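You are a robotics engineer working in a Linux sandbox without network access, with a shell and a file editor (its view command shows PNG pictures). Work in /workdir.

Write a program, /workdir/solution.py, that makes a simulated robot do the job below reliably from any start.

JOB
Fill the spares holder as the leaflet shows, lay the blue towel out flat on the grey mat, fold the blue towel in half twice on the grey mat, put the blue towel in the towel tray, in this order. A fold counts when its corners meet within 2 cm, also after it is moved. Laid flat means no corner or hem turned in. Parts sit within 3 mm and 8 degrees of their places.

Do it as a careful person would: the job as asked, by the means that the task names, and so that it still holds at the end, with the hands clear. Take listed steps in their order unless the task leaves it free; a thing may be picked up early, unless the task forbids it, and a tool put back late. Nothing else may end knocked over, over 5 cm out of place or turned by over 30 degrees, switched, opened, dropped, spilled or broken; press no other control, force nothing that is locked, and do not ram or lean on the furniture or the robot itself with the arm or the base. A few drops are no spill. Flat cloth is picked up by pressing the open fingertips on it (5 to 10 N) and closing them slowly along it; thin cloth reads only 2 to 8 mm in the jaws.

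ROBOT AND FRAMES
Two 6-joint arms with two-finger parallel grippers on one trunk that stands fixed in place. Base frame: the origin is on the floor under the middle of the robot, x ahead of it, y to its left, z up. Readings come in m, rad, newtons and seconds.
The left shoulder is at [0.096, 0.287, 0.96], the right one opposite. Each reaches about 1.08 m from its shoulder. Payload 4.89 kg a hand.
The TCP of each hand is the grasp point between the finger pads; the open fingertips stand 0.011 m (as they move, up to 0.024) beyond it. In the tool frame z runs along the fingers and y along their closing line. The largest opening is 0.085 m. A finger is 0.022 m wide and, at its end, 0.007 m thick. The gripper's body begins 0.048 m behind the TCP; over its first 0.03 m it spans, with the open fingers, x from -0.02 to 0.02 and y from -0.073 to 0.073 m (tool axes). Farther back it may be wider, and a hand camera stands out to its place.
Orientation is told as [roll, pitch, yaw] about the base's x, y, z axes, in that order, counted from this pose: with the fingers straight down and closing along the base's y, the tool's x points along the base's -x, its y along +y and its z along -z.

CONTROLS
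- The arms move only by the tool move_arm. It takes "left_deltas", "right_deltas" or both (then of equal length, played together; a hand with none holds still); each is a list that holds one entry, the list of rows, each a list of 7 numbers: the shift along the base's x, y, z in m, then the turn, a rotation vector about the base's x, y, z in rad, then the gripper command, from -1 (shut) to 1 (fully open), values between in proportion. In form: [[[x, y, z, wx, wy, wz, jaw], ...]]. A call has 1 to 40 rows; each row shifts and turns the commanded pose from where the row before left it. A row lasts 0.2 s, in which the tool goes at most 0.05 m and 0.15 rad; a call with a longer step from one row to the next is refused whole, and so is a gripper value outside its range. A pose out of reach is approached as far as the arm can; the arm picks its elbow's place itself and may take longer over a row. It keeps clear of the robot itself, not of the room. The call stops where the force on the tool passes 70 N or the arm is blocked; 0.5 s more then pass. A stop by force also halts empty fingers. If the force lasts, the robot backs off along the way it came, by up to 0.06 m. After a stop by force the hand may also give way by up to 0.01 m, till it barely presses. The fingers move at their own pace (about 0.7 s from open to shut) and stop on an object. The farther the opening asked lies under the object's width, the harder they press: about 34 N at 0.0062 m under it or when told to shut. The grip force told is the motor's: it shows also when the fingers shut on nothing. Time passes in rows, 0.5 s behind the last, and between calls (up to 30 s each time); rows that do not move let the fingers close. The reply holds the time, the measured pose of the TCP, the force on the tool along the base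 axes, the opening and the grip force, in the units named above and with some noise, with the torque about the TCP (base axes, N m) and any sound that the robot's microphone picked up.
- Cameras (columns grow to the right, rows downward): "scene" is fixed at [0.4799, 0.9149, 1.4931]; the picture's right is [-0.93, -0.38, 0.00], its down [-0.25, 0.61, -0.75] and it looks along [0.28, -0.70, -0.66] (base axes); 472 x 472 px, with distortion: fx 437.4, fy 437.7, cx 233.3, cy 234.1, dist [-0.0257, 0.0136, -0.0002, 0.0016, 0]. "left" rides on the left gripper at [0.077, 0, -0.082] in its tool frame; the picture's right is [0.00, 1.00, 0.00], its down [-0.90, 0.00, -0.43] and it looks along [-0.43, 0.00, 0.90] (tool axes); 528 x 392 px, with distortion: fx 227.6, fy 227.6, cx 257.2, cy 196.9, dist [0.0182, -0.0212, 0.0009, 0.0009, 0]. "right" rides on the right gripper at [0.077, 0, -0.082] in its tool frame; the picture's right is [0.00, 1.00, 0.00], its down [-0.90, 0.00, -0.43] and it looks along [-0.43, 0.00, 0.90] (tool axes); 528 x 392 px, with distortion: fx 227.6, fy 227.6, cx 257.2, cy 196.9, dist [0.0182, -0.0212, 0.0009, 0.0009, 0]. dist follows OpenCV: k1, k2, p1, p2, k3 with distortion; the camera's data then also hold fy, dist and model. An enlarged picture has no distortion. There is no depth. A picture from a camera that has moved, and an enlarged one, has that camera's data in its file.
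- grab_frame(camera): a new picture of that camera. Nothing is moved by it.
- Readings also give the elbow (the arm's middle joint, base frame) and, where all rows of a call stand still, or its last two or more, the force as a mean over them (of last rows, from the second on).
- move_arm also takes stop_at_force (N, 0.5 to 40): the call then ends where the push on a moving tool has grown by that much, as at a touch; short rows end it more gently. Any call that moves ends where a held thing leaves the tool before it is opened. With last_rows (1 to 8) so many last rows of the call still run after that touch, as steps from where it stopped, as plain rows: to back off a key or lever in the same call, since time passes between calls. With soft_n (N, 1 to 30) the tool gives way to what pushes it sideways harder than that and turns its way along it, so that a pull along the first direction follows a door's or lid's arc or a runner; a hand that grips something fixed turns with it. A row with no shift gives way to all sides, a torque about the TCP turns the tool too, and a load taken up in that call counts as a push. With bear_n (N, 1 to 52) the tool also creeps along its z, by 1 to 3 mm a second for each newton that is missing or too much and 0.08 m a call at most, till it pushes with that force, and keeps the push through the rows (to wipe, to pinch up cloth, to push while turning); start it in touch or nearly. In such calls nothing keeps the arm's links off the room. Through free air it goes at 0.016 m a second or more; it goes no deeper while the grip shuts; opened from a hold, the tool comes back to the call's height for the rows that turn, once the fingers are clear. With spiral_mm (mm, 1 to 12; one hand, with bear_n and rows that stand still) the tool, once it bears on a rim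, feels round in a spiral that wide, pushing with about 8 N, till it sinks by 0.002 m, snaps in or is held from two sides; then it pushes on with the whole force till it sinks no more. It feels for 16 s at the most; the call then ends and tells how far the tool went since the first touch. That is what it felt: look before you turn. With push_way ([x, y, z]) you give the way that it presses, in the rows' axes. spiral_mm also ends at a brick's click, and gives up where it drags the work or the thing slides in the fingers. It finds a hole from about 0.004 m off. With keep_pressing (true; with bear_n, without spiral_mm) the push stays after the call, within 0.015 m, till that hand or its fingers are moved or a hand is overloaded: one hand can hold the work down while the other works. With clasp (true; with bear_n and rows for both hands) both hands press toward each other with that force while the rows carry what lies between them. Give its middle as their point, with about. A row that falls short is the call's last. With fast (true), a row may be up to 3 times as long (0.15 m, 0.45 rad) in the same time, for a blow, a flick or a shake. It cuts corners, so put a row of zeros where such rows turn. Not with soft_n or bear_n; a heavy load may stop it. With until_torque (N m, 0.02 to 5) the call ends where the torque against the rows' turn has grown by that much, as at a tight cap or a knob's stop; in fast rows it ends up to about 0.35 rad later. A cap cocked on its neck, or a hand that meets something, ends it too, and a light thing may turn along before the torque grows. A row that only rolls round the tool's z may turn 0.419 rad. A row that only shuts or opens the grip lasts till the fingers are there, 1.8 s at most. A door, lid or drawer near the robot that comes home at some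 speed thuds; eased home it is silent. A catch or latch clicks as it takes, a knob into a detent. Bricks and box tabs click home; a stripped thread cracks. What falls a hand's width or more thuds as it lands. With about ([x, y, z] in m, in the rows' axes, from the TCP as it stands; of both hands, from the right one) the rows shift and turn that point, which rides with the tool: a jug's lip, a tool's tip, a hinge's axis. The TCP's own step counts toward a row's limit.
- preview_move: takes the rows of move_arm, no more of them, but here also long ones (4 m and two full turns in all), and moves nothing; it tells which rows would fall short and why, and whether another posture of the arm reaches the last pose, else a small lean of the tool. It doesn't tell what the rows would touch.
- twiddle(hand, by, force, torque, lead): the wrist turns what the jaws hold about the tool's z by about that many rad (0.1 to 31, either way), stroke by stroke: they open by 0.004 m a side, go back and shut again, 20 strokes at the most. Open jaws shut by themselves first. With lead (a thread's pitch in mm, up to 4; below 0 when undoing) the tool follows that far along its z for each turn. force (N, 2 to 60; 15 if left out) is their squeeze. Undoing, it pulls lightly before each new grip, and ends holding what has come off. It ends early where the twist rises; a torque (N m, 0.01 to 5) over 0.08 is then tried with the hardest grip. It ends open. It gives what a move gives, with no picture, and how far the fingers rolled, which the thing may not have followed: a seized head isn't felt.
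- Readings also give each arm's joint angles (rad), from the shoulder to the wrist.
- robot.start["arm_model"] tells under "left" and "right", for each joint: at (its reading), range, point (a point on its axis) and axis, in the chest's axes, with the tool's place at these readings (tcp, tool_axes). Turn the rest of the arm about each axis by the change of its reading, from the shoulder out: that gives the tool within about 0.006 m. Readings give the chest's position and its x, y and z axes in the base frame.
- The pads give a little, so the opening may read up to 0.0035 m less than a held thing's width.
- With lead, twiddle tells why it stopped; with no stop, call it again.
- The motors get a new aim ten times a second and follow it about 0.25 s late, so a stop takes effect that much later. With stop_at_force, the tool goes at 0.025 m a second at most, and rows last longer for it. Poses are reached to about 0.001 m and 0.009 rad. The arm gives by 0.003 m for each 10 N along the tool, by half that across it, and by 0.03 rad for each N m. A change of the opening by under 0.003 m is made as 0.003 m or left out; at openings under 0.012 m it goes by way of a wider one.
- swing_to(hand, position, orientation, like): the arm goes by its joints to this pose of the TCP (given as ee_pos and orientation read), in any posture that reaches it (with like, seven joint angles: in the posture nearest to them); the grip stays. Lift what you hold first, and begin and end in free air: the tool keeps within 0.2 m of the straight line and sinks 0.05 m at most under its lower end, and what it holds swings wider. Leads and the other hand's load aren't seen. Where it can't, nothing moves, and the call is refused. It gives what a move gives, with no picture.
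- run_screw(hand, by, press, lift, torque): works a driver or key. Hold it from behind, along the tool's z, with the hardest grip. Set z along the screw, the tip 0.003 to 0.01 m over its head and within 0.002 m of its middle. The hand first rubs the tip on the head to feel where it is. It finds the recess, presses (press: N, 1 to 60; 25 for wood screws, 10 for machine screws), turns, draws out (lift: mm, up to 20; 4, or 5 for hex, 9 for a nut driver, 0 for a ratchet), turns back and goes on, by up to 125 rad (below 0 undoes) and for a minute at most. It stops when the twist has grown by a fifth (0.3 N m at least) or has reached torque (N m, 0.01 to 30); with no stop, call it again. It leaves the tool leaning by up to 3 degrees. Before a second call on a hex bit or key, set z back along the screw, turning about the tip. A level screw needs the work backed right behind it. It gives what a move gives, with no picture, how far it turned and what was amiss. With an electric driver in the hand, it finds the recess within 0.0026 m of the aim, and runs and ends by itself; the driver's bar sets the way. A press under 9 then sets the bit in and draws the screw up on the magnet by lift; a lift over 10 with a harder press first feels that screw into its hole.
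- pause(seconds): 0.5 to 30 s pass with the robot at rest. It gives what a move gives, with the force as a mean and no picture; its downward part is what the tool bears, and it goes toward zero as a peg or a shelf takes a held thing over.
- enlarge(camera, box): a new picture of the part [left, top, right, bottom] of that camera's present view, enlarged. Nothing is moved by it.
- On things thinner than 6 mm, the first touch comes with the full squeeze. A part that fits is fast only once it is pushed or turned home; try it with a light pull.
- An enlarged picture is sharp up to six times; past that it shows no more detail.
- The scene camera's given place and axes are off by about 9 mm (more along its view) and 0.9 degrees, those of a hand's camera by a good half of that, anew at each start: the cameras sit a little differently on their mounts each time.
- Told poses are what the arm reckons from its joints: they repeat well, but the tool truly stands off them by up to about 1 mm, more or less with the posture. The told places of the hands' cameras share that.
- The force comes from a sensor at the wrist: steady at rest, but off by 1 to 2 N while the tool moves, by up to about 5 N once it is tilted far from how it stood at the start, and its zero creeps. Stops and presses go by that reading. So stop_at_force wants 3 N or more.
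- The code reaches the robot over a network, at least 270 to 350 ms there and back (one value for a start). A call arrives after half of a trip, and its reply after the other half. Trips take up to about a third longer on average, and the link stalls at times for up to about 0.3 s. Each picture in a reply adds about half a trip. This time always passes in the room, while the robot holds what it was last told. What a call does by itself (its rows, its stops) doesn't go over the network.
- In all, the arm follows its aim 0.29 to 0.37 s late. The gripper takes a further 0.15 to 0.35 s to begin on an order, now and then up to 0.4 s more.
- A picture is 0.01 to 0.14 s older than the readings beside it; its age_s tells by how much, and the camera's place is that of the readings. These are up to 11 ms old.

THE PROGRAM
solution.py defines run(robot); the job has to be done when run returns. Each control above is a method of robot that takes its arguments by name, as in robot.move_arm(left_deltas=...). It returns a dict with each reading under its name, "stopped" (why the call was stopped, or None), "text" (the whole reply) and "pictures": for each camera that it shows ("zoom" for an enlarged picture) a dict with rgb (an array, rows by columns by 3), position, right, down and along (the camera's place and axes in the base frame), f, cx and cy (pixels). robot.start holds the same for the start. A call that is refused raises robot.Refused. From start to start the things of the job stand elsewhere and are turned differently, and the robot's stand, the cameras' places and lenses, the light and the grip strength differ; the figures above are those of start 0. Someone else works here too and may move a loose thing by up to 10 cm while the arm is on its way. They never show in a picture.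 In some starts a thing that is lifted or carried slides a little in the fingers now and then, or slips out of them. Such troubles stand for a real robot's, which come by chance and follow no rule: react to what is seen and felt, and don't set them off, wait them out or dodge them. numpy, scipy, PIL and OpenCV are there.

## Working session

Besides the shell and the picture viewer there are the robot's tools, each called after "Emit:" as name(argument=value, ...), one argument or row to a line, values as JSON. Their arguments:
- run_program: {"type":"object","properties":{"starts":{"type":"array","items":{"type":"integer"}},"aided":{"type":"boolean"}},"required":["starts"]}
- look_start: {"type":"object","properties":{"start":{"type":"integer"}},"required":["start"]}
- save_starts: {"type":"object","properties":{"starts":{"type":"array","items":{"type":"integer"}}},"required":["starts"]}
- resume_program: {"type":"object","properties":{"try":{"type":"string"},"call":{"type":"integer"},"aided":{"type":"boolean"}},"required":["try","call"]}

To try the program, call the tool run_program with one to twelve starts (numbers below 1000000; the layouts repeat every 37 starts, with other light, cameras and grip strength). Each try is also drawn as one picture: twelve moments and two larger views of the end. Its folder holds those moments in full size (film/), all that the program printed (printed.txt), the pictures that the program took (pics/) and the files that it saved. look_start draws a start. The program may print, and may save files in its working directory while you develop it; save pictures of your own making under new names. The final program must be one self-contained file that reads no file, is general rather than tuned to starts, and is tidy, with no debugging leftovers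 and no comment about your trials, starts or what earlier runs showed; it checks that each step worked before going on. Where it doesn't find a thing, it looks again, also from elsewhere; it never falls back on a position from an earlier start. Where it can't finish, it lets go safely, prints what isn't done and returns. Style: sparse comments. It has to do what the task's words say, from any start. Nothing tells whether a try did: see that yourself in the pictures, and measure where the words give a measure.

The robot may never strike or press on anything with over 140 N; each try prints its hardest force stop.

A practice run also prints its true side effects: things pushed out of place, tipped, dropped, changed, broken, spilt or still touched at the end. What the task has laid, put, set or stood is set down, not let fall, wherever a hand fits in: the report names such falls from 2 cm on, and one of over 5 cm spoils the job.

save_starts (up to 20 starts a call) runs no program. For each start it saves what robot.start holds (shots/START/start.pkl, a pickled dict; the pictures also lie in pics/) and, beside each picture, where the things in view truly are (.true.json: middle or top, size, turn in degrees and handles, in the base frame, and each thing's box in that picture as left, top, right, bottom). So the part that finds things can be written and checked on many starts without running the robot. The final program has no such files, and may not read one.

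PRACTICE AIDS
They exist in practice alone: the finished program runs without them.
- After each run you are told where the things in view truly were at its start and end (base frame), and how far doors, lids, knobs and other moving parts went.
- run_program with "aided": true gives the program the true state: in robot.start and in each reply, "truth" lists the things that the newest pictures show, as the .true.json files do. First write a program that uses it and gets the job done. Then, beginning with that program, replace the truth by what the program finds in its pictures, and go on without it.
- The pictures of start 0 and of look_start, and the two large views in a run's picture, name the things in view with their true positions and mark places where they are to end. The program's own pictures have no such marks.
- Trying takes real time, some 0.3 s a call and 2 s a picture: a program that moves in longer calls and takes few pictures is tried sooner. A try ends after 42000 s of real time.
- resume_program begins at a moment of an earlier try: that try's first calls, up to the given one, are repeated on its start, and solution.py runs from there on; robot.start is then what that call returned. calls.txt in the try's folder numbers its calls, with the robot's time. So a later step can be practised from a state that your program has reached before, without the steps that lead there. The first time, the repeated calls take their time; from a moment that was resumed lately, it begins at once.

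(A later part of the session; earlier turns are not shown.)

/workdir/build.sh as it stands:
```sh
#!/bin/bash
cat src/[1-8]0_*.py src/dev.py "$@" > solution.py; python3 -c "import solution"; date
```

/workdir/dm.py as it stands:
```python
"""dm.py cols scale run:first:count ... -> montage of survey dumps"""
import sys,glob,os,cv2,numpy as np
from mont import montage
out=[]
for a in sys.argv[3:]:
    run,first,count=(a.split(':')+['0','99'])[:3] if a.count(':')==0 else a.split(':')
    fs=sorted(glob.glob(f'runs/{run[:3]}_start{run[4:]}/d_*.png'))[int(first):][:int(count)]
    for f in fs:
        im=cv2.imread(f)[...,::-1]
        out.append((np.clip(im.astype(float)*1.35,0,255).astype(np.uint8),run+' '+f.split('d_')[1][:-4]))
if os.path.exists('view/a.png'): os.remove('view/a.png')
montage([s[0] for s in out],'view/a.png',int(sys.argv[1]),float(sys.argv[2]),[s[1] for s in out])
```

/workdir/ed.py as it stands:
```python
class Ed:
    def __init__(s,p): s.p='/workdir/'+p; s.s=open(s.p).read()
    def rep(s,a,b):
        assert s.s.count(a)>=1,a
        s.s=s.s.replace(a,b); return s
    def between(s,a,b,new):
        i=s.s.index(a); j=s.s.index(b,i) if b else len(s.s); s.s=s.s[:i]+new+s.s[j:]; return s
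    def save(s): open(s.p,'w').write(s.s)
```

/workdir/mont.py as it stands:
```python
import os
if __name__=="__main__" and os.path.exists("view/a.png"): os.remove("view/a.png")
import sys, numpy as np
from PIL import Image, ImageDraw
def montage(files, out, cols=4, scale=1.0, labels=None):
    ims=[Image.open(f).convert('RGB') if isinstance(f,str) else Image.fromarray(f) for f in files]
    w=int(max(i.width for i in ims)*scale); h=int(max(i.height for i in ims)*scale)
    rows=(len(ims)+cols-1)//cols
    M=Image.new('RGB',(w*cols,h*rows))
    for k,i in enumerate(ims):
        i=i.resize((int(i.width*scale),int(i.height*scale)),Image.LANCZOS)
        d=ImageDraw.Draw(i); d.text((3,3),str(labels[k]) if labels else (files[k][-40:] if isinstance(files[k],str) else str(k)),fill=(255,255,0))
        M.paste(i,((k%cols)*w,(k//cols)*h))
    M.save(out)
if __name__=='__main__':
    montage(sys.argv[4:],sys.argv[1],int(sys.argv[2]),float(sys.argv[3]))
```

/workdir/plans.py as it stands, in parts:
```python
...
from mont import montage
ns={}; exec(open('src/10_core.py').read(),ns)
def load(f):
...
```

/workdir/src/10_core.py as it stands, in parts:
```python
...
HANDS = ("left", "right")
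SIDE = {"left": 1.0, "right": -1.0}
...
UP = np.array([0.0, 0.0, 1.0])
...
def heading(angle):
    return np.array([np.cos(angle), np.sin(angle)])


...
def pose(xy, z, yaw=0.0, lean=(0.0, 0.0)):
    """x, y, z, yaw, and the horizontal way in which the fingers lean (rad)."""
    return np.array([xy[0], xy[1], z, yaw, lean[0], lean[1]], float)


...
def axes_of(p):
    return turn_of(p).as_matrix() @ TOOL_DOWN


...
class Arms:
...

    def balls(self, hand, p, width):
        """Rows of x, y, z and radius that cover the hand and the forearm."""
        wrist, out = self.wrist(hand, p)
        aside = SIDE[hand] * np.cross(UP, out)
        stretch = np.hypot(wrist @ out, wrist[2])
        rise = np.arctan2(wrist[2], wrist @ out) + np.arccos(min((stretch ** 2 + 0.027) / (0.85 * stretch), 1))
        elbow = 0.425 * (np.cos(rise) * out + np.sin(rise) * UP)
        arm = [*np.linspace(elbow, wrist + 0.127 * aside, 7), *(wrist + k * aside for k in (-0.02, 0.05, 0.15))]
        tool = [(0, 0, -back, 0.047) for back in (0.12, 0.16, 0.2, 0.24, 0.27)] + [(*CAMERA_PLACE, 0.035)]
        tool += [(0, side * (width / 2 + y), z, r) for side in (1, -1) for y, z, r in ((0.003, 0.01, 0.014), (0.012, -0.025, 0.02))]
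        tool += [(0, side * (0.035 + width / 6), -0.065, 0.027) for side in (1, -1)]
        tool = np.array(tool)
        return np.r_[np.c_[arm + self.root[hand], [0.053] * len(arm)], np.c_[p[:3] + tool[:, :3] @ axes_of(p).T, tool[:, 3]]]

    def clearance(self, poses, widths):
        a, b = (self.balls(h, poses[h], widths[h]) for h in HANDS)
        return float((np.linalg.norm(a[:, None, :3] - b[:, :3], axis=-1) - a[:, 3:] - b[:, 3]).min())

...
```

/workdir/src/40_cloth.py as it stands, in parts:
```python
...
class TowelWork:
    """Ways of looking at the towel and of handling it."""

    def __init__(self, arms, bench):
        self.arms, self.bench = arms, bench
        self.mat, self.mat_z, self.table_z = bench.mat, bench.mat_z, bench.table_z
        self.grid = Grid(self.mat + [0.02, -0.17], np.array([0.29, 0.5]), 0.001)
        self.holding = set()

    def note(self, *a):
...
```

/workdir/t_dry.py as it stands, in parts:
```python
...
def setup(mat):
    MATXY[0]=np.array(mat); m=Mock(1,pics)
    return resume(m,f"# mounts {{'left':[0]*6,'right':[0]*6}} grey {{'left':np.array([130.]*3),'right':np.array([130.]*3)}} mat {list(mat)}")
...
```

```bash
cd /workdir; cp -r src src_v7
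cat > t_q4.py <<'E'
from t_dry import *
def q4(A,hand,p):
    wrist,out=A.wrist(hand,p); f=axes_of(p)[:,2]
    st=np.hypot(wrist@out,wrist[2]); rise=np.arctan2(wrist[2],wrist@out)+np.arccos(min((st**2+0.027)/(0.85*st),1))
    fore=np.arctan2(wrist[2]-0.425*np.sin(rise),wrist@out-0.425*np.cos(rise))
    return np.pi/2-fore+np.arctan2(f@out,-f[2])
if __name__=='__main__':
  for mat in ((0.871,0),(0.871,0.1),(0.821,0.0),(0.821,-0.1),(0.821,0.1)):
    A,B=setup(mat)
    for lean in (1.5,1.35,1.25):
      o=[]
      for x,dz in ((-.09,.12),(-.05,.06),(-.05,0),(0,0)):
        P={h:pose((B.edge+x,mat[1]+SIDE[h]*0.123),0.742+dz,-SIDE[h]*np.pi/2,(lean,0)) for h in HANDS}
        P={h:p-np.r_[axes_of(p)[:,2]*.024,0,0,0] for h,p in P.items()}
        o.append('%.2f %.2f c%.3f'%(*[q4(A,h,P[h]) for h in HANDS],A.clearance(P,{h:.06 for h in HANDS})))
      print(mat,lean,' | '.join(o))
E
python3 t_q4.py; python3 dm.py 6 0.5 029_1:3:1 029_2:-9:1 029_4:3:1 029_5:2:4 029_6:3:1 029_16:2:8 029_17:2:4 029_18:2:4
```

```text
(0.871, 0) 1.5 4.69 4.69 c0.114 | 4.70 4.70 c0.112 | 4.75 4.75 c0.112 | 4.65 4.65 c0.110
(0.871, 0) 1.35 4.48 4.48 c0.132 | 4.51 4.51 c0.128 | 4.58 4.58 c0.128 | 4.49 4.49 c0.124
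(0.871, 0) 1.25 4.32 4.32 c0.142 | 4.37 4.37 c0.137 | 4.46 4.46 c0.137 | 4.36 4.36 c0.132
(0.871, 0.1) 1.5 4.93 4.46 c0.114 | 4.90 4.48 c0.113 | 4.95 4.53 c0.113 | 4.82 4.45 c0.111
(0.871, 0.1) 1.35 4.73 4.24 c0.131 | 4.73 4.28 c0.127 | 4.80 4.34 c0.127 | 4.67 4.28 c0.124
(0.871, 0.1) 1.25 4.57 4.08 c0.140 | 4.59 4.14 c0.136 | 4.68 4.21 c0.136 | 4.55 4.15 c0.131
(0.821, 0.0) 1.5 4.77 4.77 c0.118 | 4.79 4.79 c0.115 | 4.83 4.83 c0.115 | 4.75 4.75 c0.112
(0.821, 0.0) 1.35 4.56 4.56 c0.138 | 4.60 4.60 c0.133 | 4.67 4.67 c0.133 | 4.58 4.58 c0.128
(0.821, 0.0) 1.25 4.39 4.39 c0.150 | 4.46 4.46 c0.143 | 4.54 4.54 c0.143 | 4.46 4.46 c0.137
(0.821, -0.1) 1.5 4.52 5.06 c0.118 | 4.54 5.03 c0.115 | 4.59 5.07 c0.115 | 4.53 4.95 c0.113
(0.821, -0.1) 1.35 4.28 4.87 c0.137 | 4.34 4.86 c0.132 | 4.40 4.93 c0.132 | 4.34 4.80 c0.127
(0.821, -0.1) 1.25 4.11 4.70 c0.148 | 4.19 4.73 c0.142 | 4.27 4.81 c0.142 | 4.21 4.68 c0.136
(0.821, 0.1) 1.5 5.06 4.52 c0.118 | 5.03 4.54 c0.115 | 5.07 4.59 c0.115 | 4.95 4.53 c0.113
(0.821, 0.1) 1.35 4.87 4.28 c0.137 | 4.86 4.34 c0.132 | 4.93 4.40 c0.132 | 4.80 4.34 c0.127
(0.821, 0.1) 1.25 4.70 4.11 c0.148 | 4.73 4.19 c0.142 | 4.81 4.27 c0.142 | 4.68 4.21 c0.136
```

View /workdir/view/a.png

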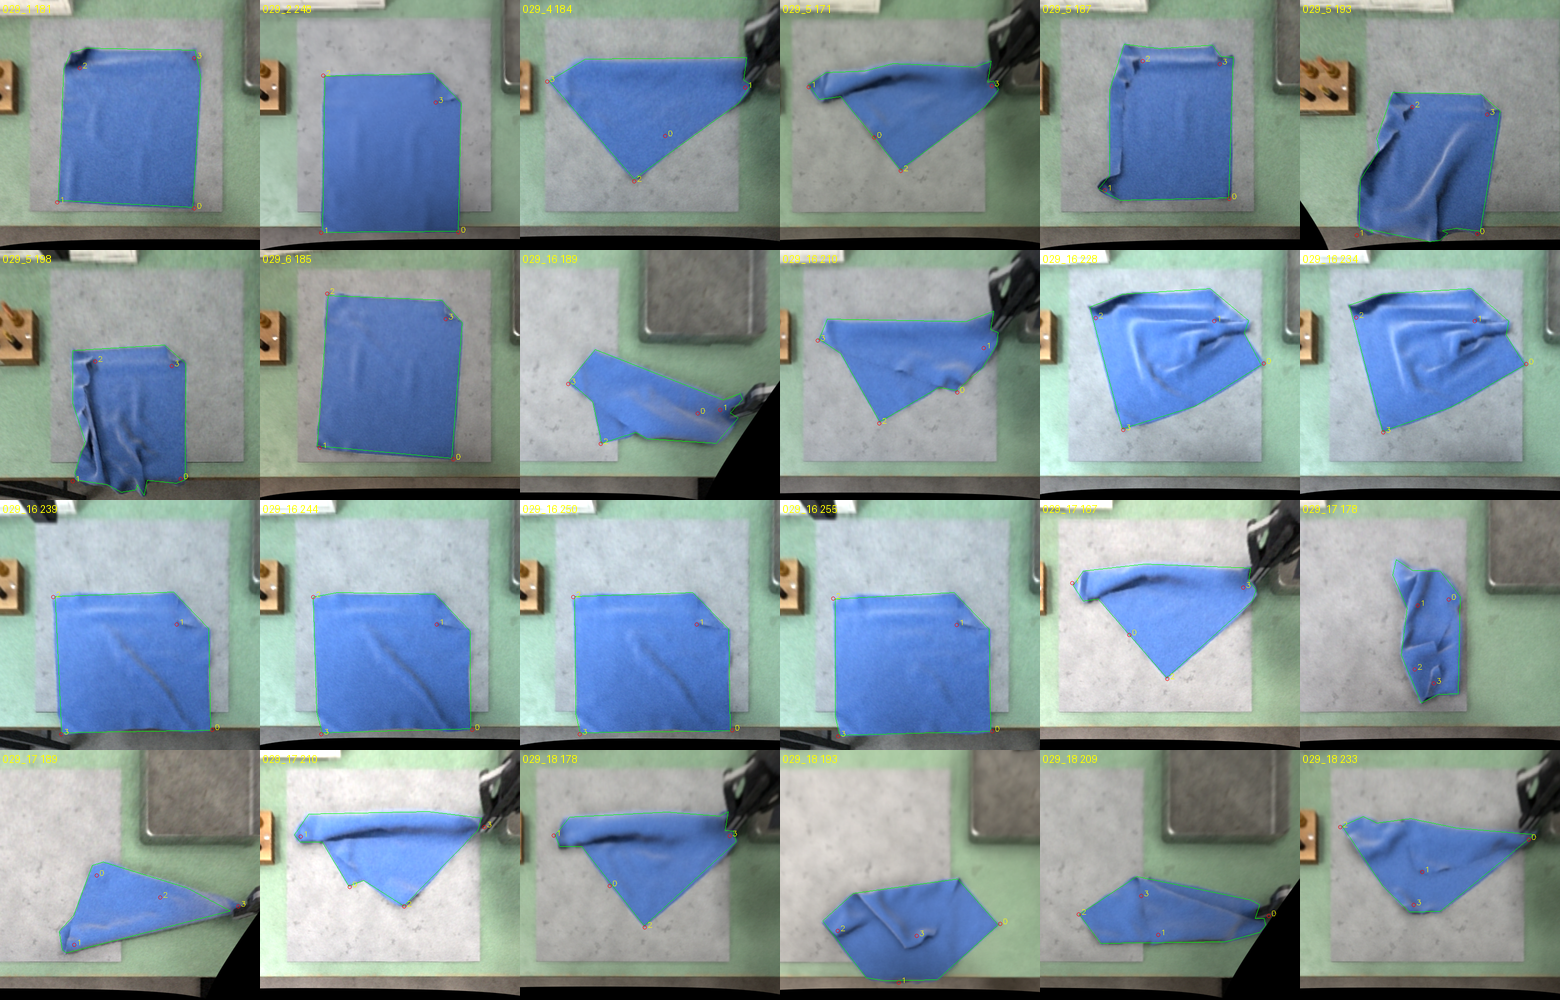

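```bash
cd /workdir; for s in 1 2 3 4 5 6 7 16 17 18 20 21; do echo "== $s $(grep -E '^# (grip|span|trouble|length)' runs/029_start$s/log.txt | grep -v -E 'reach|way|clamp' | sed -E "s/^# //; s/[][(),']//g; s/left/l/; s/right/r/; s/grip/g/; s/the towel //" | head -14 | tr '\n' ';' | cut -c1-520)"; done; sed -n '/^168/,/^176/p' runs/029_start17/log.txt | cut -c1-300;  sed -n '/^182/,/^190/p' runs/029_start18/log.txt | cut -c1-300
```

```text
== 1 g 144 0.032 r 0.0028 0.0;length 148 0.3389;g 154 0.032 l 0.0025 0.0;span 162 0.3259 1.1;g 173 0.042 l 0.002 0.04;span 176 0.2161 2.2;g 216 0.042 l 0.0025 0.0 r 0.0028 0.0;g 232 0.043 r 0.002 0.11;g 252 0.055 r 0.0031 0.11;
== 2 trouble 123 the back cap slipped from the fingers;g 179 0.032 r 0.0019 0.0;length 183 0.3642;g 189 0.032 l 0.0019 0.04;span 197 0.3517 0.85;g 208 0.042 l 0.0024 0.04;span 211 0.2132 3.6;g 285 0.042 l 0.0024 0.0 r 0.0024 0.0;g 301 0.043 r 0.0103 0.11;g 321 0.055 r 0.0041 0.11;
== 3 g 144 0.032 r 0.0023 0.0;length 148 0.3624;g 154 0.032 l 0.0023 0.0;span 163 0.3565 1.6;g 174 0.042 l 0.0016 0.04;g 178 0.052 l 0.0028 0.04;span 181 0.2158 2.3;g 255 0.042 l 0.0028 0.0 r 0.0023 0.0;g 271 0.043 r 0.0016 0.11;g 291 0.055 r 0.0039 0.11;
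== 4 g 144 0.032 r 0.002 0.0;length 148 0.3313;g 159 0.032 r 0.002 0.0;length 163 0.364;g 169 0.032 l 0.002 0.0;span 177 0.3505 1.4;g 188 0.042 l 0.0 0.04;g 192 0.052 l 0.0024 0.04;span 198 0.2424 1.0;g 272 0.042 l 0.0028 0.0 r 0.0028 0.0;g 288 0.043 r 0.0016 0.11;g 308 0.055 r 0.0052 0.11;
== 5 g 144 0.032 r 0.0025 0.0;length 148 0.3452;g 154 0.032 l 0.0028 0.0;span 164 0.3485 0.95;g 175 0.042 l 0.0011 0.04;g 179 0.052 l 0.002 0.04;span 182 0.2148 2.8;g 210 0.032 r 0.0 0.0;g 216 0.042 r 0.0 0.0;g 222 0.051 r 0.0 0.0;trouble 222 a tip of would not be picked up;g 234 0.032 r 0.0 0.0;g 240 0.042 r 0.002 0.0;length 244 0.3204;
== 6 g 144 0.032 r 0.0027 0.0;length 148 0.3575;g 154 0.032 l 0.0027 0.0;span 162 0.3447 1.0;g 173 0.042 l 0.0015 0.04;g 177 0.052 l 0.0025 0.04;span 180 0.218 1.2;g 254 0.042 l 0.0027 0.0 r 0.0025 0.0;g 270 0.043 r 0.0025 0.11;g 290 0.055 r 0.0032 0.11;
== 7 g 144 0.032 r 0.0021 0.0;length 148 0.366;g 154 0.032 l 0.0035 0.0;span 161 0.3448 1.2;g 172 0.042 l 0.0018 0.04;g 176 0.052 l 0.0028 0.04;span 179 0.2125 3.9;g 189 0.042 l 0.0024 0.0 r 0.0024 0.0;g 205 0.043 r 0.0018 0.11;g 225 0.055 r 0.0035 0.11;
== 16 trouble 43 the wide cup is not in the fingers;trouble 54 the wide cup is no longer where it was;g 170 0.032 r 0.0023 0.0;length 174 0.3347;g 185 0.032 r 0.0034 0.0;length 189 0.3299;g 195 0.032 l 0.0023 0.0;span 203 0.3161 1.5;g 214 0.042 l 0.0019 0.04;g 218 0.052 l 0.0027 0.04;span 223 0.2318 2.3;g 297 0.042 l 0.0027 0.0 r 0.0023 0.0;g 313 0.043 r 0.0065 0.11;g 333 0.055 r 0.0034 0.11;
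== 17 g 144 0.032 r 0.002 0.0;length 148 0.3536;g 154 0.032 l 0.0029 0.0;span 160 0.3249 0.95;g 171 0.042 l 0.002 0.04;trouble 172 slipped from the l hand;g 185 0.032 r 0.0017 0.0;length 189 0.3522;g 195 0.032 l 0.0032 0.0;span 203 0.3387 1.3;g 214 0.042 l 0.0012 0.04;g 218 0.052 l 0.0023 0.04;span 221 0.2116 4.4;g 279 0.042 l 0.0023 0.0 r 0.0023 0.0;
== 18 trouble 99 the small cup is no longer where it was;g 155 0.032 r 0.0023 0.0;length 159 0.351;g 165 0.032 l 0.0032 0.0;span 171 0.3218 1.2;g 182 0.042 l 0.0023 0.04;span 186 0.2248 1.8;trouble 187 stopped in row 22 l hand: the held thing left the tool; the commanded pose is now the measured one;g 200 0.032 r 0.0003 0.0;g 206 0.042 r 0.002 0.0;length 209 0.355;g 215 0.032 l 0.0 0.0;g 221 0.042 l 0.0023 0.0;span 226 0.3178 1.2;
== 20 g 144 0.032 r 0.0016 0.0;length 148 0.354;g 154 0.032 l 0.002 0.0;span 162 0.3407 1.25;g 173 0.042 l 0.0004 0.04;g 177 0.052 l 0.0023 0.04;span 180 0.2112 4.6;trouble 213 stopped in row 23 l hand: the arm was blocked arm near the other arm; the commanded pose is now the measured one;trouble 229 stopped in row 23 l hand: the arm was blocked arm near the other arm; the commanded pose is now the measured one;trouble 245 stopped in row 23 l hand: the arm was blocked arm near the other arm; the commanded pose is now the
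== 21 g 144 0.032 r 0.0023 0.0;length 148 0.3509;g 154 0.032 l 0.0023 0.0;span 162 0.3371 1.5;g 173 0.042 l 0.0019 0.04;g 177 0.052 l 0.0023 0.04;span 180 0.2129 3.8;span 206 0.2459 1.8;span 247 0.3026 0.2;span 292 0.243 1.3;g 306 0.042 l 0.0023 0.0 r 0.0023 0.0;g 322 0.043 r 0.0019 0.11;g 342 0.055 r 0.0034 0.11;
168 move_arm wall 605 t 394.3 | l [0.7304, 0.0235, 0.77] F [0.1, -0.3, -1.1] w 0.0423 
169 move_arm wall 613 t 396.2 | l [0.7303, 0.0237, 0.7682] F [-1.3, 0.7, 5.9] w 0.0429 {'bear_n': 6}
170 move_arm wall 624 t 398.9 | l [0.7487, 0.0231, 0.7695] F [-4.1, 0.0, 5.5] w 0.002 {'bear_n': 6}
171 move_arm wall 630 t 400.2 | l [0.749, 0.0233, 0.785] F [0.2, -0.2, -1.3] w 0.002 
# grip 171 0.042 [('left', 0.002, 0.04)]
172 move_arm wall 653 t 405.2 | l [0.7199, 0.1414, 1.1177] F [0.1, -0.3, -1.0] w 0.0 | r [0.7188, -0.0617, 1.117] F [-0.5, 0.1, -0.3] w 0.0017  STOP stopped in row 20 (left hand): the held thing left the tool; the commanded pose is now the measured one
# trouble 172 the towel slipped from the left hand
173 move_arm wall 669 t 409.8 | l [0.8475, 0.1701, 1.1191] F [-0.2, -0.5, -1.1] w 0.0 | r [0.8449, -0.0723, 1.1191] F [-0.6, 0.3, 0.3] w 0.0017 
174 move_arm wall 679 t 412.3 | l [0.6804, 0.1693, 0.7865] F [0.1, 0.0, -1.1] w 0.0 | r [0.679, -0.0703, 0.786] F [0.5, 0.6, 0.2] w 0.0017 
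175 move_arm wall 687 t 414.5 | l [0.6804, 0.169, 0.7864] F [0.1, -0.1, -0.7] w 0.0351 | r [0.6791, -0.0703, 0.786] F [0.1, 0.6, 0.3] w 0.0348 
176 move_arm wall 690 t 416.0 | l [0.6802, 0.1691, 0.8765] F [-0.2, -0.4, -1.4] w 0.0351 | r [0.6789, -0.0706, 0.8757] F [0.3, 0.5, -0.1] w 0.0348 
182 move_arm wall 641 t 430.5 | l [0.7539, -0.0778, 0.7851] F [-0.3, 0.2, -0.9] w 0.0023 
# grip 182 0.042 [('left', 0.0023, 0.04)]
183 move_arm wall 664 t 435.4 | l [0.7196, 0.058, 1.1171] F [-0.2, 0.2, 0.2] w 0.002 | r [0.7199, -0.1396, 1.1165] F [0.8, -0.2, 0.5] w 0.0023 
184 move_arm wall 672 t 436.9 | l [0.7196, 0.0644, 1.118] F [0.3, -1.7, -0.5] w 0.0023 | r [0.72, -0.1461, 1.1169] F [1.5, 2.6, 0.6] w 0.0023 
185 move_arm wall 679 t 438.4 | l [0.7198, 0.0682, 1.1182] F [-0.2, -1.1, -0.2] w 0.002 | r [0.7197, -0.1501, 1.1169] F [1.2, 0.8, -0.3] w 0.0023 
186 move_arm wall 686 t 439.9 | l [0.7196, 0.0717, 1.1176] F [-0.6, -3.8, 0.2] w 0.002 | r [0.7195, -0.1531, 1.1174] F [1.6, 4.1, 0.9] w 0.0029 
# span 186 0.2248 1.8
187 move_arm wall 709 t 445.2 | l [0.7381, 0.0714, 0.8253] F [0.3, 0.0, -0.3] w 0.0003 | r [0.7383, -0.1538, 0.8239] F [1.7, 0.4, 0.5] w 0.0023  STOP stopped in row 22 (left hand): the held thing left the tool; the commanded pose is now the measured one
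# trouble 187 stopped in row 22 (left hand): the held thing left the tool; the commanded pose is now the measured one
188 move_arm wall 729 t 449.5 | l [0.8499, 0.0695, 0.8472] F [-0.6, -0.1, -0.1] w 0.0003 | r [0.8502, -0.1705, 0.848] F [1.0, -0.1, 0.2] w 0.0023 
189 move_arm wall 737 t 451.2 | l [0.6801, 0.0698, 0.7852] F [0.6, 0.3, -0.8] w 0.0003 | r [0.6801, -0.1707, 0.786] F [1.3, -0.1, 0.0] w 0.0023 
190 move_arm wall 745 t 452.9 | l [0.68, 0.0698, 0.7855] F [0.2, 0.9, -0.4] w 0.0351 | r [0.6806, -0.1706, 0.7862] F [0.9, -0.3, 0.7] w 0.0357 
```

```bash
cd /workdir; grep -h "mounts" runs/029_start20/log.txt | sed 's/.* mat/mat/'; sed -n '/^211/,/^215/p' runs/029_start20/log.txt | cut -c1-330; sed -n '/^200/,/^223/p' runs/029_start5/log.txt | cut -c1-200;  grep -E '^#' runs/029_start18/log.txt | tail -32 | cut -c1-120
```

```text
mat [0.8200000000000001, 0.0]
211 move_arm wall 826 t 513.9 | l [0.5805, 0.359, 1.0399] F [-0.3, -0.2, -0.3] w 0.0 | r [0.5945, -0.1004, 1.0864] F [-1.0, 0.6, 0.6] w 0.0851 
212 grab_frame wall 826 towel [[0.598, -0.122, 0.741], [0.584, 0.145, 0.74], [0.898, 0.158, 0.745], [0.86, -0.066, 0.746]] open 0.97 top 0.753
# survey 212 share 0.975 truth 0.97 | 6/2 z1 | 5/2 z-4 | 2/1 z-3 | 38/72 z2 [272 314 267 318] skew -11 mid [-81  21] 
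# overhang 212 [12, -3]
213 move_arm wall 830 t 519.9 | l [0.4858, 0.1326, 0.8709] F [0.7, 2.0, 0.9] w 0.0599 | r [0.4869, -0.1053, 0.8725] F [3.2, 0.2, -1.7] w 0.0605  STOP stopped in row 23 (left hand): the arm was blocked (arm near the other arm); the commanded pose is now the measured one
# trouble 213 stopped in row 23 (left hand): the arm was blocked (arm near the other arm); the commanded pose is now the measured one
214 move_arm wall 833 t 525.3 | l [0.5796, 0.3596, 1.0415] F [-0.1, 0.4, 0.0] w 0.0239  TEXT stops so far: 1
215 move_arm wall 836 t 530.6 | r [0.5787, -0.3591, 1.0416] F [0.0, 1.2, 1.5] w 0.0245  TEXT stops so far: 1
200 move_arm wall 849 t 508.4 | l [0.5791, 0.4101, 1.0395] F [0.2, -1.3, -0.5] w 0.0235 
201 move_arm wall 852 t 513.8 | r [0.5786, -0.3102, 1.0416] F [0.2, -1.3, 0.8] w 0.0241 
202 move_arm wall 853 t 516.0 | l [0.5792, 0.4106, 1.0397] F [0.6, -0.9, 0.0] w 0.0235 | r [0.6743, -0.0492, 1.0861] F [0.5, -1.5, 1.5] w 0.0851 
203 grab_frame wall 854 towel [[0.592, -0.018, 0.689], [0.587, 0.198, 0.703], [0.827, 0.153, 0.757], [0.818, 0.0, 0.76]] open 0.68 top 0.769
# survey 203 share 0.676 truth 0.68
204 move_arm wall 855 t 517.9 | l [0.5793, 0.4106, 1.0397] F [0.1, -0.6, -0.4] w 0.0235 
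205 move_arm wall 856 t 520.5 | r [0.5996, -0.0184, 0.8777] F [-0.1, -0.1, 0.5] w 0.0703 
206 enlarge wall 857 towel [[0.592, -0.018, 0.689], [0.587, 0.198, 0.703], [0.827, 0.153, 0.757], [0.818, 0.0, 0.76]] open 0.68 top 0.769
# tip 206 right [ 0.5909 -0.0242] [-1.3  1.6] true [1. 6.]
207 move_arm wall 859 t 522.9 | r [0.6131, -0.0048, 0.7685] F [-0.9, -1.1, 9.0] w 0.0328 
208 move_arm wall 865 t 524.9 | r [0.6132, -0.0046, 0.7686] F [-0.9, -1.4, 7.1] w 0.0325 {'bear_n': 6}
209 move_arm wall 872 t 526.9 | r [0.6236, 0.0047, 0.7691] F [0.0, -1.1, 2.4] w 0.0 {'bear_n': 6}
210 move_arm wall 876 t 528.3 | r [0.6231, 0.0042, 0.7858] F [0.3, -0.4, 0.8] w 0.0 
# grip 210 0.032 [('right', 0.0, 0.0)]
211 move_arm wall 877 t 529.9 | r [0.5988, -0.0194, 0.8757] F [0.1, -0.9, 0.4] w 0.07 
212 enlarge wall 878 towel [[0.594, -0.019, 0.69], [0.587, 0.198, 0.703], [0.827, 0.153, 0.756], [0.818, 0.001, 0.76]] open 0.68 top 0.769
# tip 212 right [ 0.5919 -0.0247] [-0.3182  1.0909] true [2. 6.]
213 move_arm wall 880 t 532.1 | r [0.6177, -0.0022, 0.7672] F [-0.8, -0.8, 6.7] w 0.0423 
214 move_arm wall 889 t 534.1 | r [0.6176, -0.0022, 0.7672] F [-0.8, -1.0, 6.3] w 0.0423 {'bear_n': 6}
215 move_arm wall 897 t 536.1 | r [0.631, 0.0093, 0.7695] F [-3.8, -3.2, 8.4] w 0.0 {'bear_n': 6}
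216 move_arm wall 902 t 537.4 | r [0.6309, 0.0106, 0.7844] F [0.2, -0.1, 0.8] w 0.0  STOP stopped in row 2 (right hand): the held thing left the tool; the commanded pose is now the measured one
# grip 216 0.042 [('right', 0.0, 0.0)]
217 move_arm wall 903 t 539.2 | r [0.5994, -0.0195, 0.8782] F [0.4, -1.2, 1.1] w 0.0708 
218 enlarge wall 904 towel [[0.59, -0.019, 0.693], [0.587, 0.198, 0.703], [0.827, 0.153, 0.756], [0.817, 0.001, 0.76]] open 0.68 top 0.769
# tip 218 right [ 0.5884 -0.0211] [-3.8  4.7] true [2. 2.]
219 move_arm wall 906 t 541.4 | r [0.617, 0.0041, 0.7657] F [-0.1, -0.6, 6.6] w 0.0512 
220 move_arm wall 911 t 543.4 | r [0.617, 0.0042, 0.7656] F [0.2, -0.9, 6.2] w 0.0512 {'bear_n': 6}
221 move_arm wall 918 t 545.4 | r [0.634, 0.0197, 0.7692] F [-2.1, -2.4, 5.3] w 0.0 {'bear_n': 6}
222 move_arm wall 924 t 546.8 | r [0.634, 0.0199, 0.7848] F [-0.1, -0.7, 0.5] w 0.0 
# grip 222 0.051 [('right', 0.0, 0.0)]
# trouble 222 a tip of the towel would not be picked up
223 move_arm wall 926 t 548.2 | l [0.5792, 0.4107, 1.0397] F [0.2, -1.4, 0.2] w 0.0235 
# grip 276 0.042 [('left', 0.0035, 0.04)]
# span 279 0.2135 3.4
# survey 284 share 0.334 truth 0.32
# tip 287 right [ 0.9453 -0.1432] [ 0.3 -2.2] true [9. 4.]
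# grip 291 0.032 [('right', 0.0023, 0.08)]
# survey 294 share 0.345 truth 0.36
# length 294 0.3474
# tip 296 left [ 0.7619 -0.1193] [0.9 5.7] true [-6. -1.]
# grip 300 0.032 [('left', 0.002, 0.0)]
# span 306 0.3187 0.95
# survey 313 share 0.375 truth 0.35
# grip 317 0.042 [('left', 0.0061, 0.15)]
# trouble 320 stopped in row 3 (left hand): the held thing left the tool; the commanded pose is now the measured one
# survey 326 share 0.252 truth 0.26
# tip 329 right [ 0.8982 -0.1992] [-8.8  0.8] true [-89.  58.]
# grip 333 0.032 [('right', 0.0023, 0.0)]
# survey 337 share 0.273 truth 0.29
# length 337 0.2824
# tip 344 right [ 0.8066 -0.2006] [-2.4  1.4] true [3. 2.]
# grip 348 0.032 [('right', 0.0, 0.0)]
# tip 350 right [ 0.8088 -0.2051] [-0.2 -3.1] true [4. 0.]
# grip 354 0.042 [('right', 0.002, 0.0)]
# survey 358 share 0.324 truth 0.33
# length 358 0.3422
# tip 360 left [ 0.8013 -0.1352] [-1.8  2.7] true [-6.  1.]
# grip 364 0.032 [('left', 0.002, 0.12)]
# span 368 0.2977 0.85
# survey 375 share 0.406 truth 0.41
# grip 379 0.042 [('left', 0.0032, 0.04)]
# span 382 0.2072 6.6
# survey 387 share 0.339 truth 0.31
# trouble end the towel is not laid flat
```

```bash
cd /workdir; python3 - <<'E'
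from ed import Ed
e=Ed('src/10_core.py')
e.rep('''    def balls(self, hand, p, width):
        """Rows of x, y, z and radius that cover the hand and the forearm."""
        wrist, out = self.wrist(hand, p)
        aside = SIDE[hand] * np.cross(UP, out)
        stretch = np.hypot(wrist @ out, wrist[2])
        rise = np.arctan2(wrist[2], wrist @ out) + np.arccos(min((stretch ** 2 + 0.027) / (0.85 * stretch), 1))
        elbow = 0.425 * (np.cos(rise) * out + np.sin(rise) * UP)
        arm = [*np.linspace(elbow, wrist + 0.127 * aside, 7), *(wrist + k * aside for k in (-0.02, 0.05, 0.15))]
''','''    def elbow(self, hand, p):
        wrist, out = self.wrist(hand, p)
        stretch = np.hypot(wrist @ out, wrist[2])
        rise = np.arctan2(wrist[2], wrist @ out) + np.arccos(min((stretch ** 2 + 0.027) / (0.85 * stretch), 1))
        return 0.425 * (np.cos(rise) * out + np.sin(rise) * UP)

    def spare_bend(self, hand, p):
        """The angle by which the wrist could still bend up in pose p."""
        wrist, out = self.wrist(hand, p)
        forearm, fingers = wrist - self.elbow(hand, p), axes_of(p)[:, 2]
        return 3.19 + np.arctan2(forearm[2], forearm @ out) - np.arctan2(fingers @ out, -fingers[2])

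    def balls(self, hand, p, width):
        """Rows of x, y, z and radius that cover the arm from the elbow on."""
        (wrist, out), elbow = self.wrist(hand, p), self.elbow(hand, p)
        aside = SIDE[hand] * np.cross(UP, out)
        arm = [*(elbow - k * aside for k in (0.08, 0.16)), *np.linspace(elbow, wrist + 0.127 * aside, 7), *(wrist + k * aside for k in (-0.02, 0.05, 0.15))]
''').save()
E
./build.sh exp/which.py exp/c24.py exp/e25.py
cat > t_q4.py <<'E'
from t_dry import *
A,B=setup((0.82,0))
for name,l,r in (('20 blocked',[0.4858, 0.1326, 0.8709],[0.4869, -0.1053, 0.8725]),('4',[0.48, 0.1365, 0.8679],[0.48, -0.1372, 0.8686]),('3',[0.4836, 0.1259, 0.8649],[0.4842, -0.1113, 0.8552]),('21',[.532,.1229,.864],[.532,-.1154,.864]),('21low',[.552,.1229,.744],[.552,-.1154,.744]),('2',[0.4805, 0.0793, 0.8633],[0.4877, -0.1609, 0.8755])):
    print(name,[round(A.clearance({'left':pose(l,l[2],-1.57,(k,0)),'right':pose(r,r[2],1.57,(k,0))},{h:.06 for h in HANDS}),3) for k in (1.4,1.5)])
for mat in ((0.871,0),(0.821,0.0),(0.821,0.1)):
    A,B=setup(mat)
    for al in (0,.25,.45,.7):
     for lean in (1.4,1.2):
      o=[]
      for x,dz in ((-.05,.1),(-.05,0),(0,0)):
        P={h:pose((B.edge+x,mat[1]+SIDE[h]*0.123),0.742+dz,-SIDE[h]*(np.pi/2+al),lean*heading(-SIDE[h]*al)) for h in HANDS}
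        P={h:p-np.r_[axes_of(p)[:,2]*.024,0,0,0] for h,p in P.items()}
        o.append('%.2f %.2f c%.3f'%(*[A.spare_bend(h,P[h]) for h in HANDS],A.clearance(P,{h:.06 for h in HANDS})))
      print(mat,al,lean,' | '.join(o))
E
python3 t_q4.py
```

```text
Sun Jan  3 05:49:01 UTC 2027
20 blocked [0.07, 0.048]
4 [0.076, 0.055]
3 [0.056, 0.035]
21 [0.093, 0.074]
21low [0.048, 0.04]
2 [0.085, 0.066]
(0.871, 0) 0 1.4 0.24 0.24 c0.111 | 0.12 0.12 c0.069 | 0.22 0.22 c0.102
(0.871, 0) 0 1.2 0.54 0.54 c0.141 | 0.37 0.37 c0.098 | 0.46 0.46 c0.128
(0.871, 0) 0.25 1.4 0.11 0.11 c0.205 | -0.01 -0.01 c0.177 | 0.11 0.11 c0.206
(0.871, 0) 0.25 1.2 0.41 0.41 c0.218 | 0.24 0.24 c0.191 | 0.35 0.35 c0.218
(0.871, 0) 0.45 1.4 0.08 0.08 c0.225 | -0.04 -0.04 c0.225 | 0.09 0.09 c0.225
(0.871, 0) 0.45 1.2 0.38 0.38 c0.219 | 0.21 0.21 c0.219 | 0.34 0.34 c0.219
(0.871, 0) 0.7 1.4 0.14 0.14 c0.229 | 0.02 0.02 c0.229 | 0.15 0.15 c0.229
(0.871, 0) 0.7 1.2 0.47 0.47 c0.219 | 0.29 0.29 c0.219 | 0.43 0.43 c0.219
(0.821, 0.0) 0 1.4 0.15 0.15 c0.078 | 0.04 0.04 c0.029 | 0.12 0.12 c0.069
(0.821, 0.0) 0 1.2 0.46 0.46 c0.132 | 0.28 0.28 c0.062 | 0.37 0.37 c0.098
(0.821, 0.0) 0.25 1.4 -0.00 -0.00 c0.172 | -0.12 -0.12 c0.140 | -0.01 -0.01 c0.177
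(0.821, 0.0) 0.25 1.2 0.30 0.30 c0.206 | 0.12 0.12 c0.157 | 0.24 0.24 c0.191
(0.821, 0.0) 0.45 1.4 -0.06 -0.06 c0.225 | -0.18 -0.18 c0.225 | -0.04 -0.04 c0.225
(0.821, 0.0) 0.45 1.2 0.25 0.25 c0.219 | 0.07 0.07 c0.219 | 0.21 0.21 c0.219
(0.821, 0.0) 0.7 1.4 -0.01 -0.01 c0.229 | -0.13 -0.13 c0.229 | 0.02 0.02 c0.229
(0.821, 0.0) 0.7 1.2 0.33 0.33 c0.219 | 0.14 0.14 c0.219 | 0.29 0.29 c0.219
(0.821, 0.1) 0 1.4 -0.10 0.41 c0.127 | -0.22 0.30 c0.127 | -0.09 0.35 c0.123
(0.821, 0.1) 0 1.2 0.20 0.72 c0.146 | 0.01 0.56 c0.146 | 0.15 0.61 c0.140
(0.821, 0.1) 0.25 1.4 -0.23 0.23 c0.222 | -0.33 0.12 c0.222 | -0.17 0.20 c0.222
(0.821, 0.1) 0.25 1.2 0.09 0.53 c0.218 | -0.10 0.36 c0.218 | 0.07 0.44 c0.218
(0.821, 0.1) 0.45 1.4 -0.22 0.15 c0.225 | -0.32 0.03 c0.225 | -0.15 0.13 c0.225
(0.821, 0.1) 0.45 1.2 0.13 0.44 c0.219 | -0.06 0.27 c0.219 | 0.12 0.37 c0.219
(0.821, 0.1) 0.7 1.4 -0.02 0.12 c0.229 | -0.13 0.01 c0.229 | 0.02 0.12 c0.229
(0.821, 0.1) 0.7 1.2 0.39 0.43 c0.219 | 0.18 0.26 c0.219 | 0.33 0.38 c0.219
```

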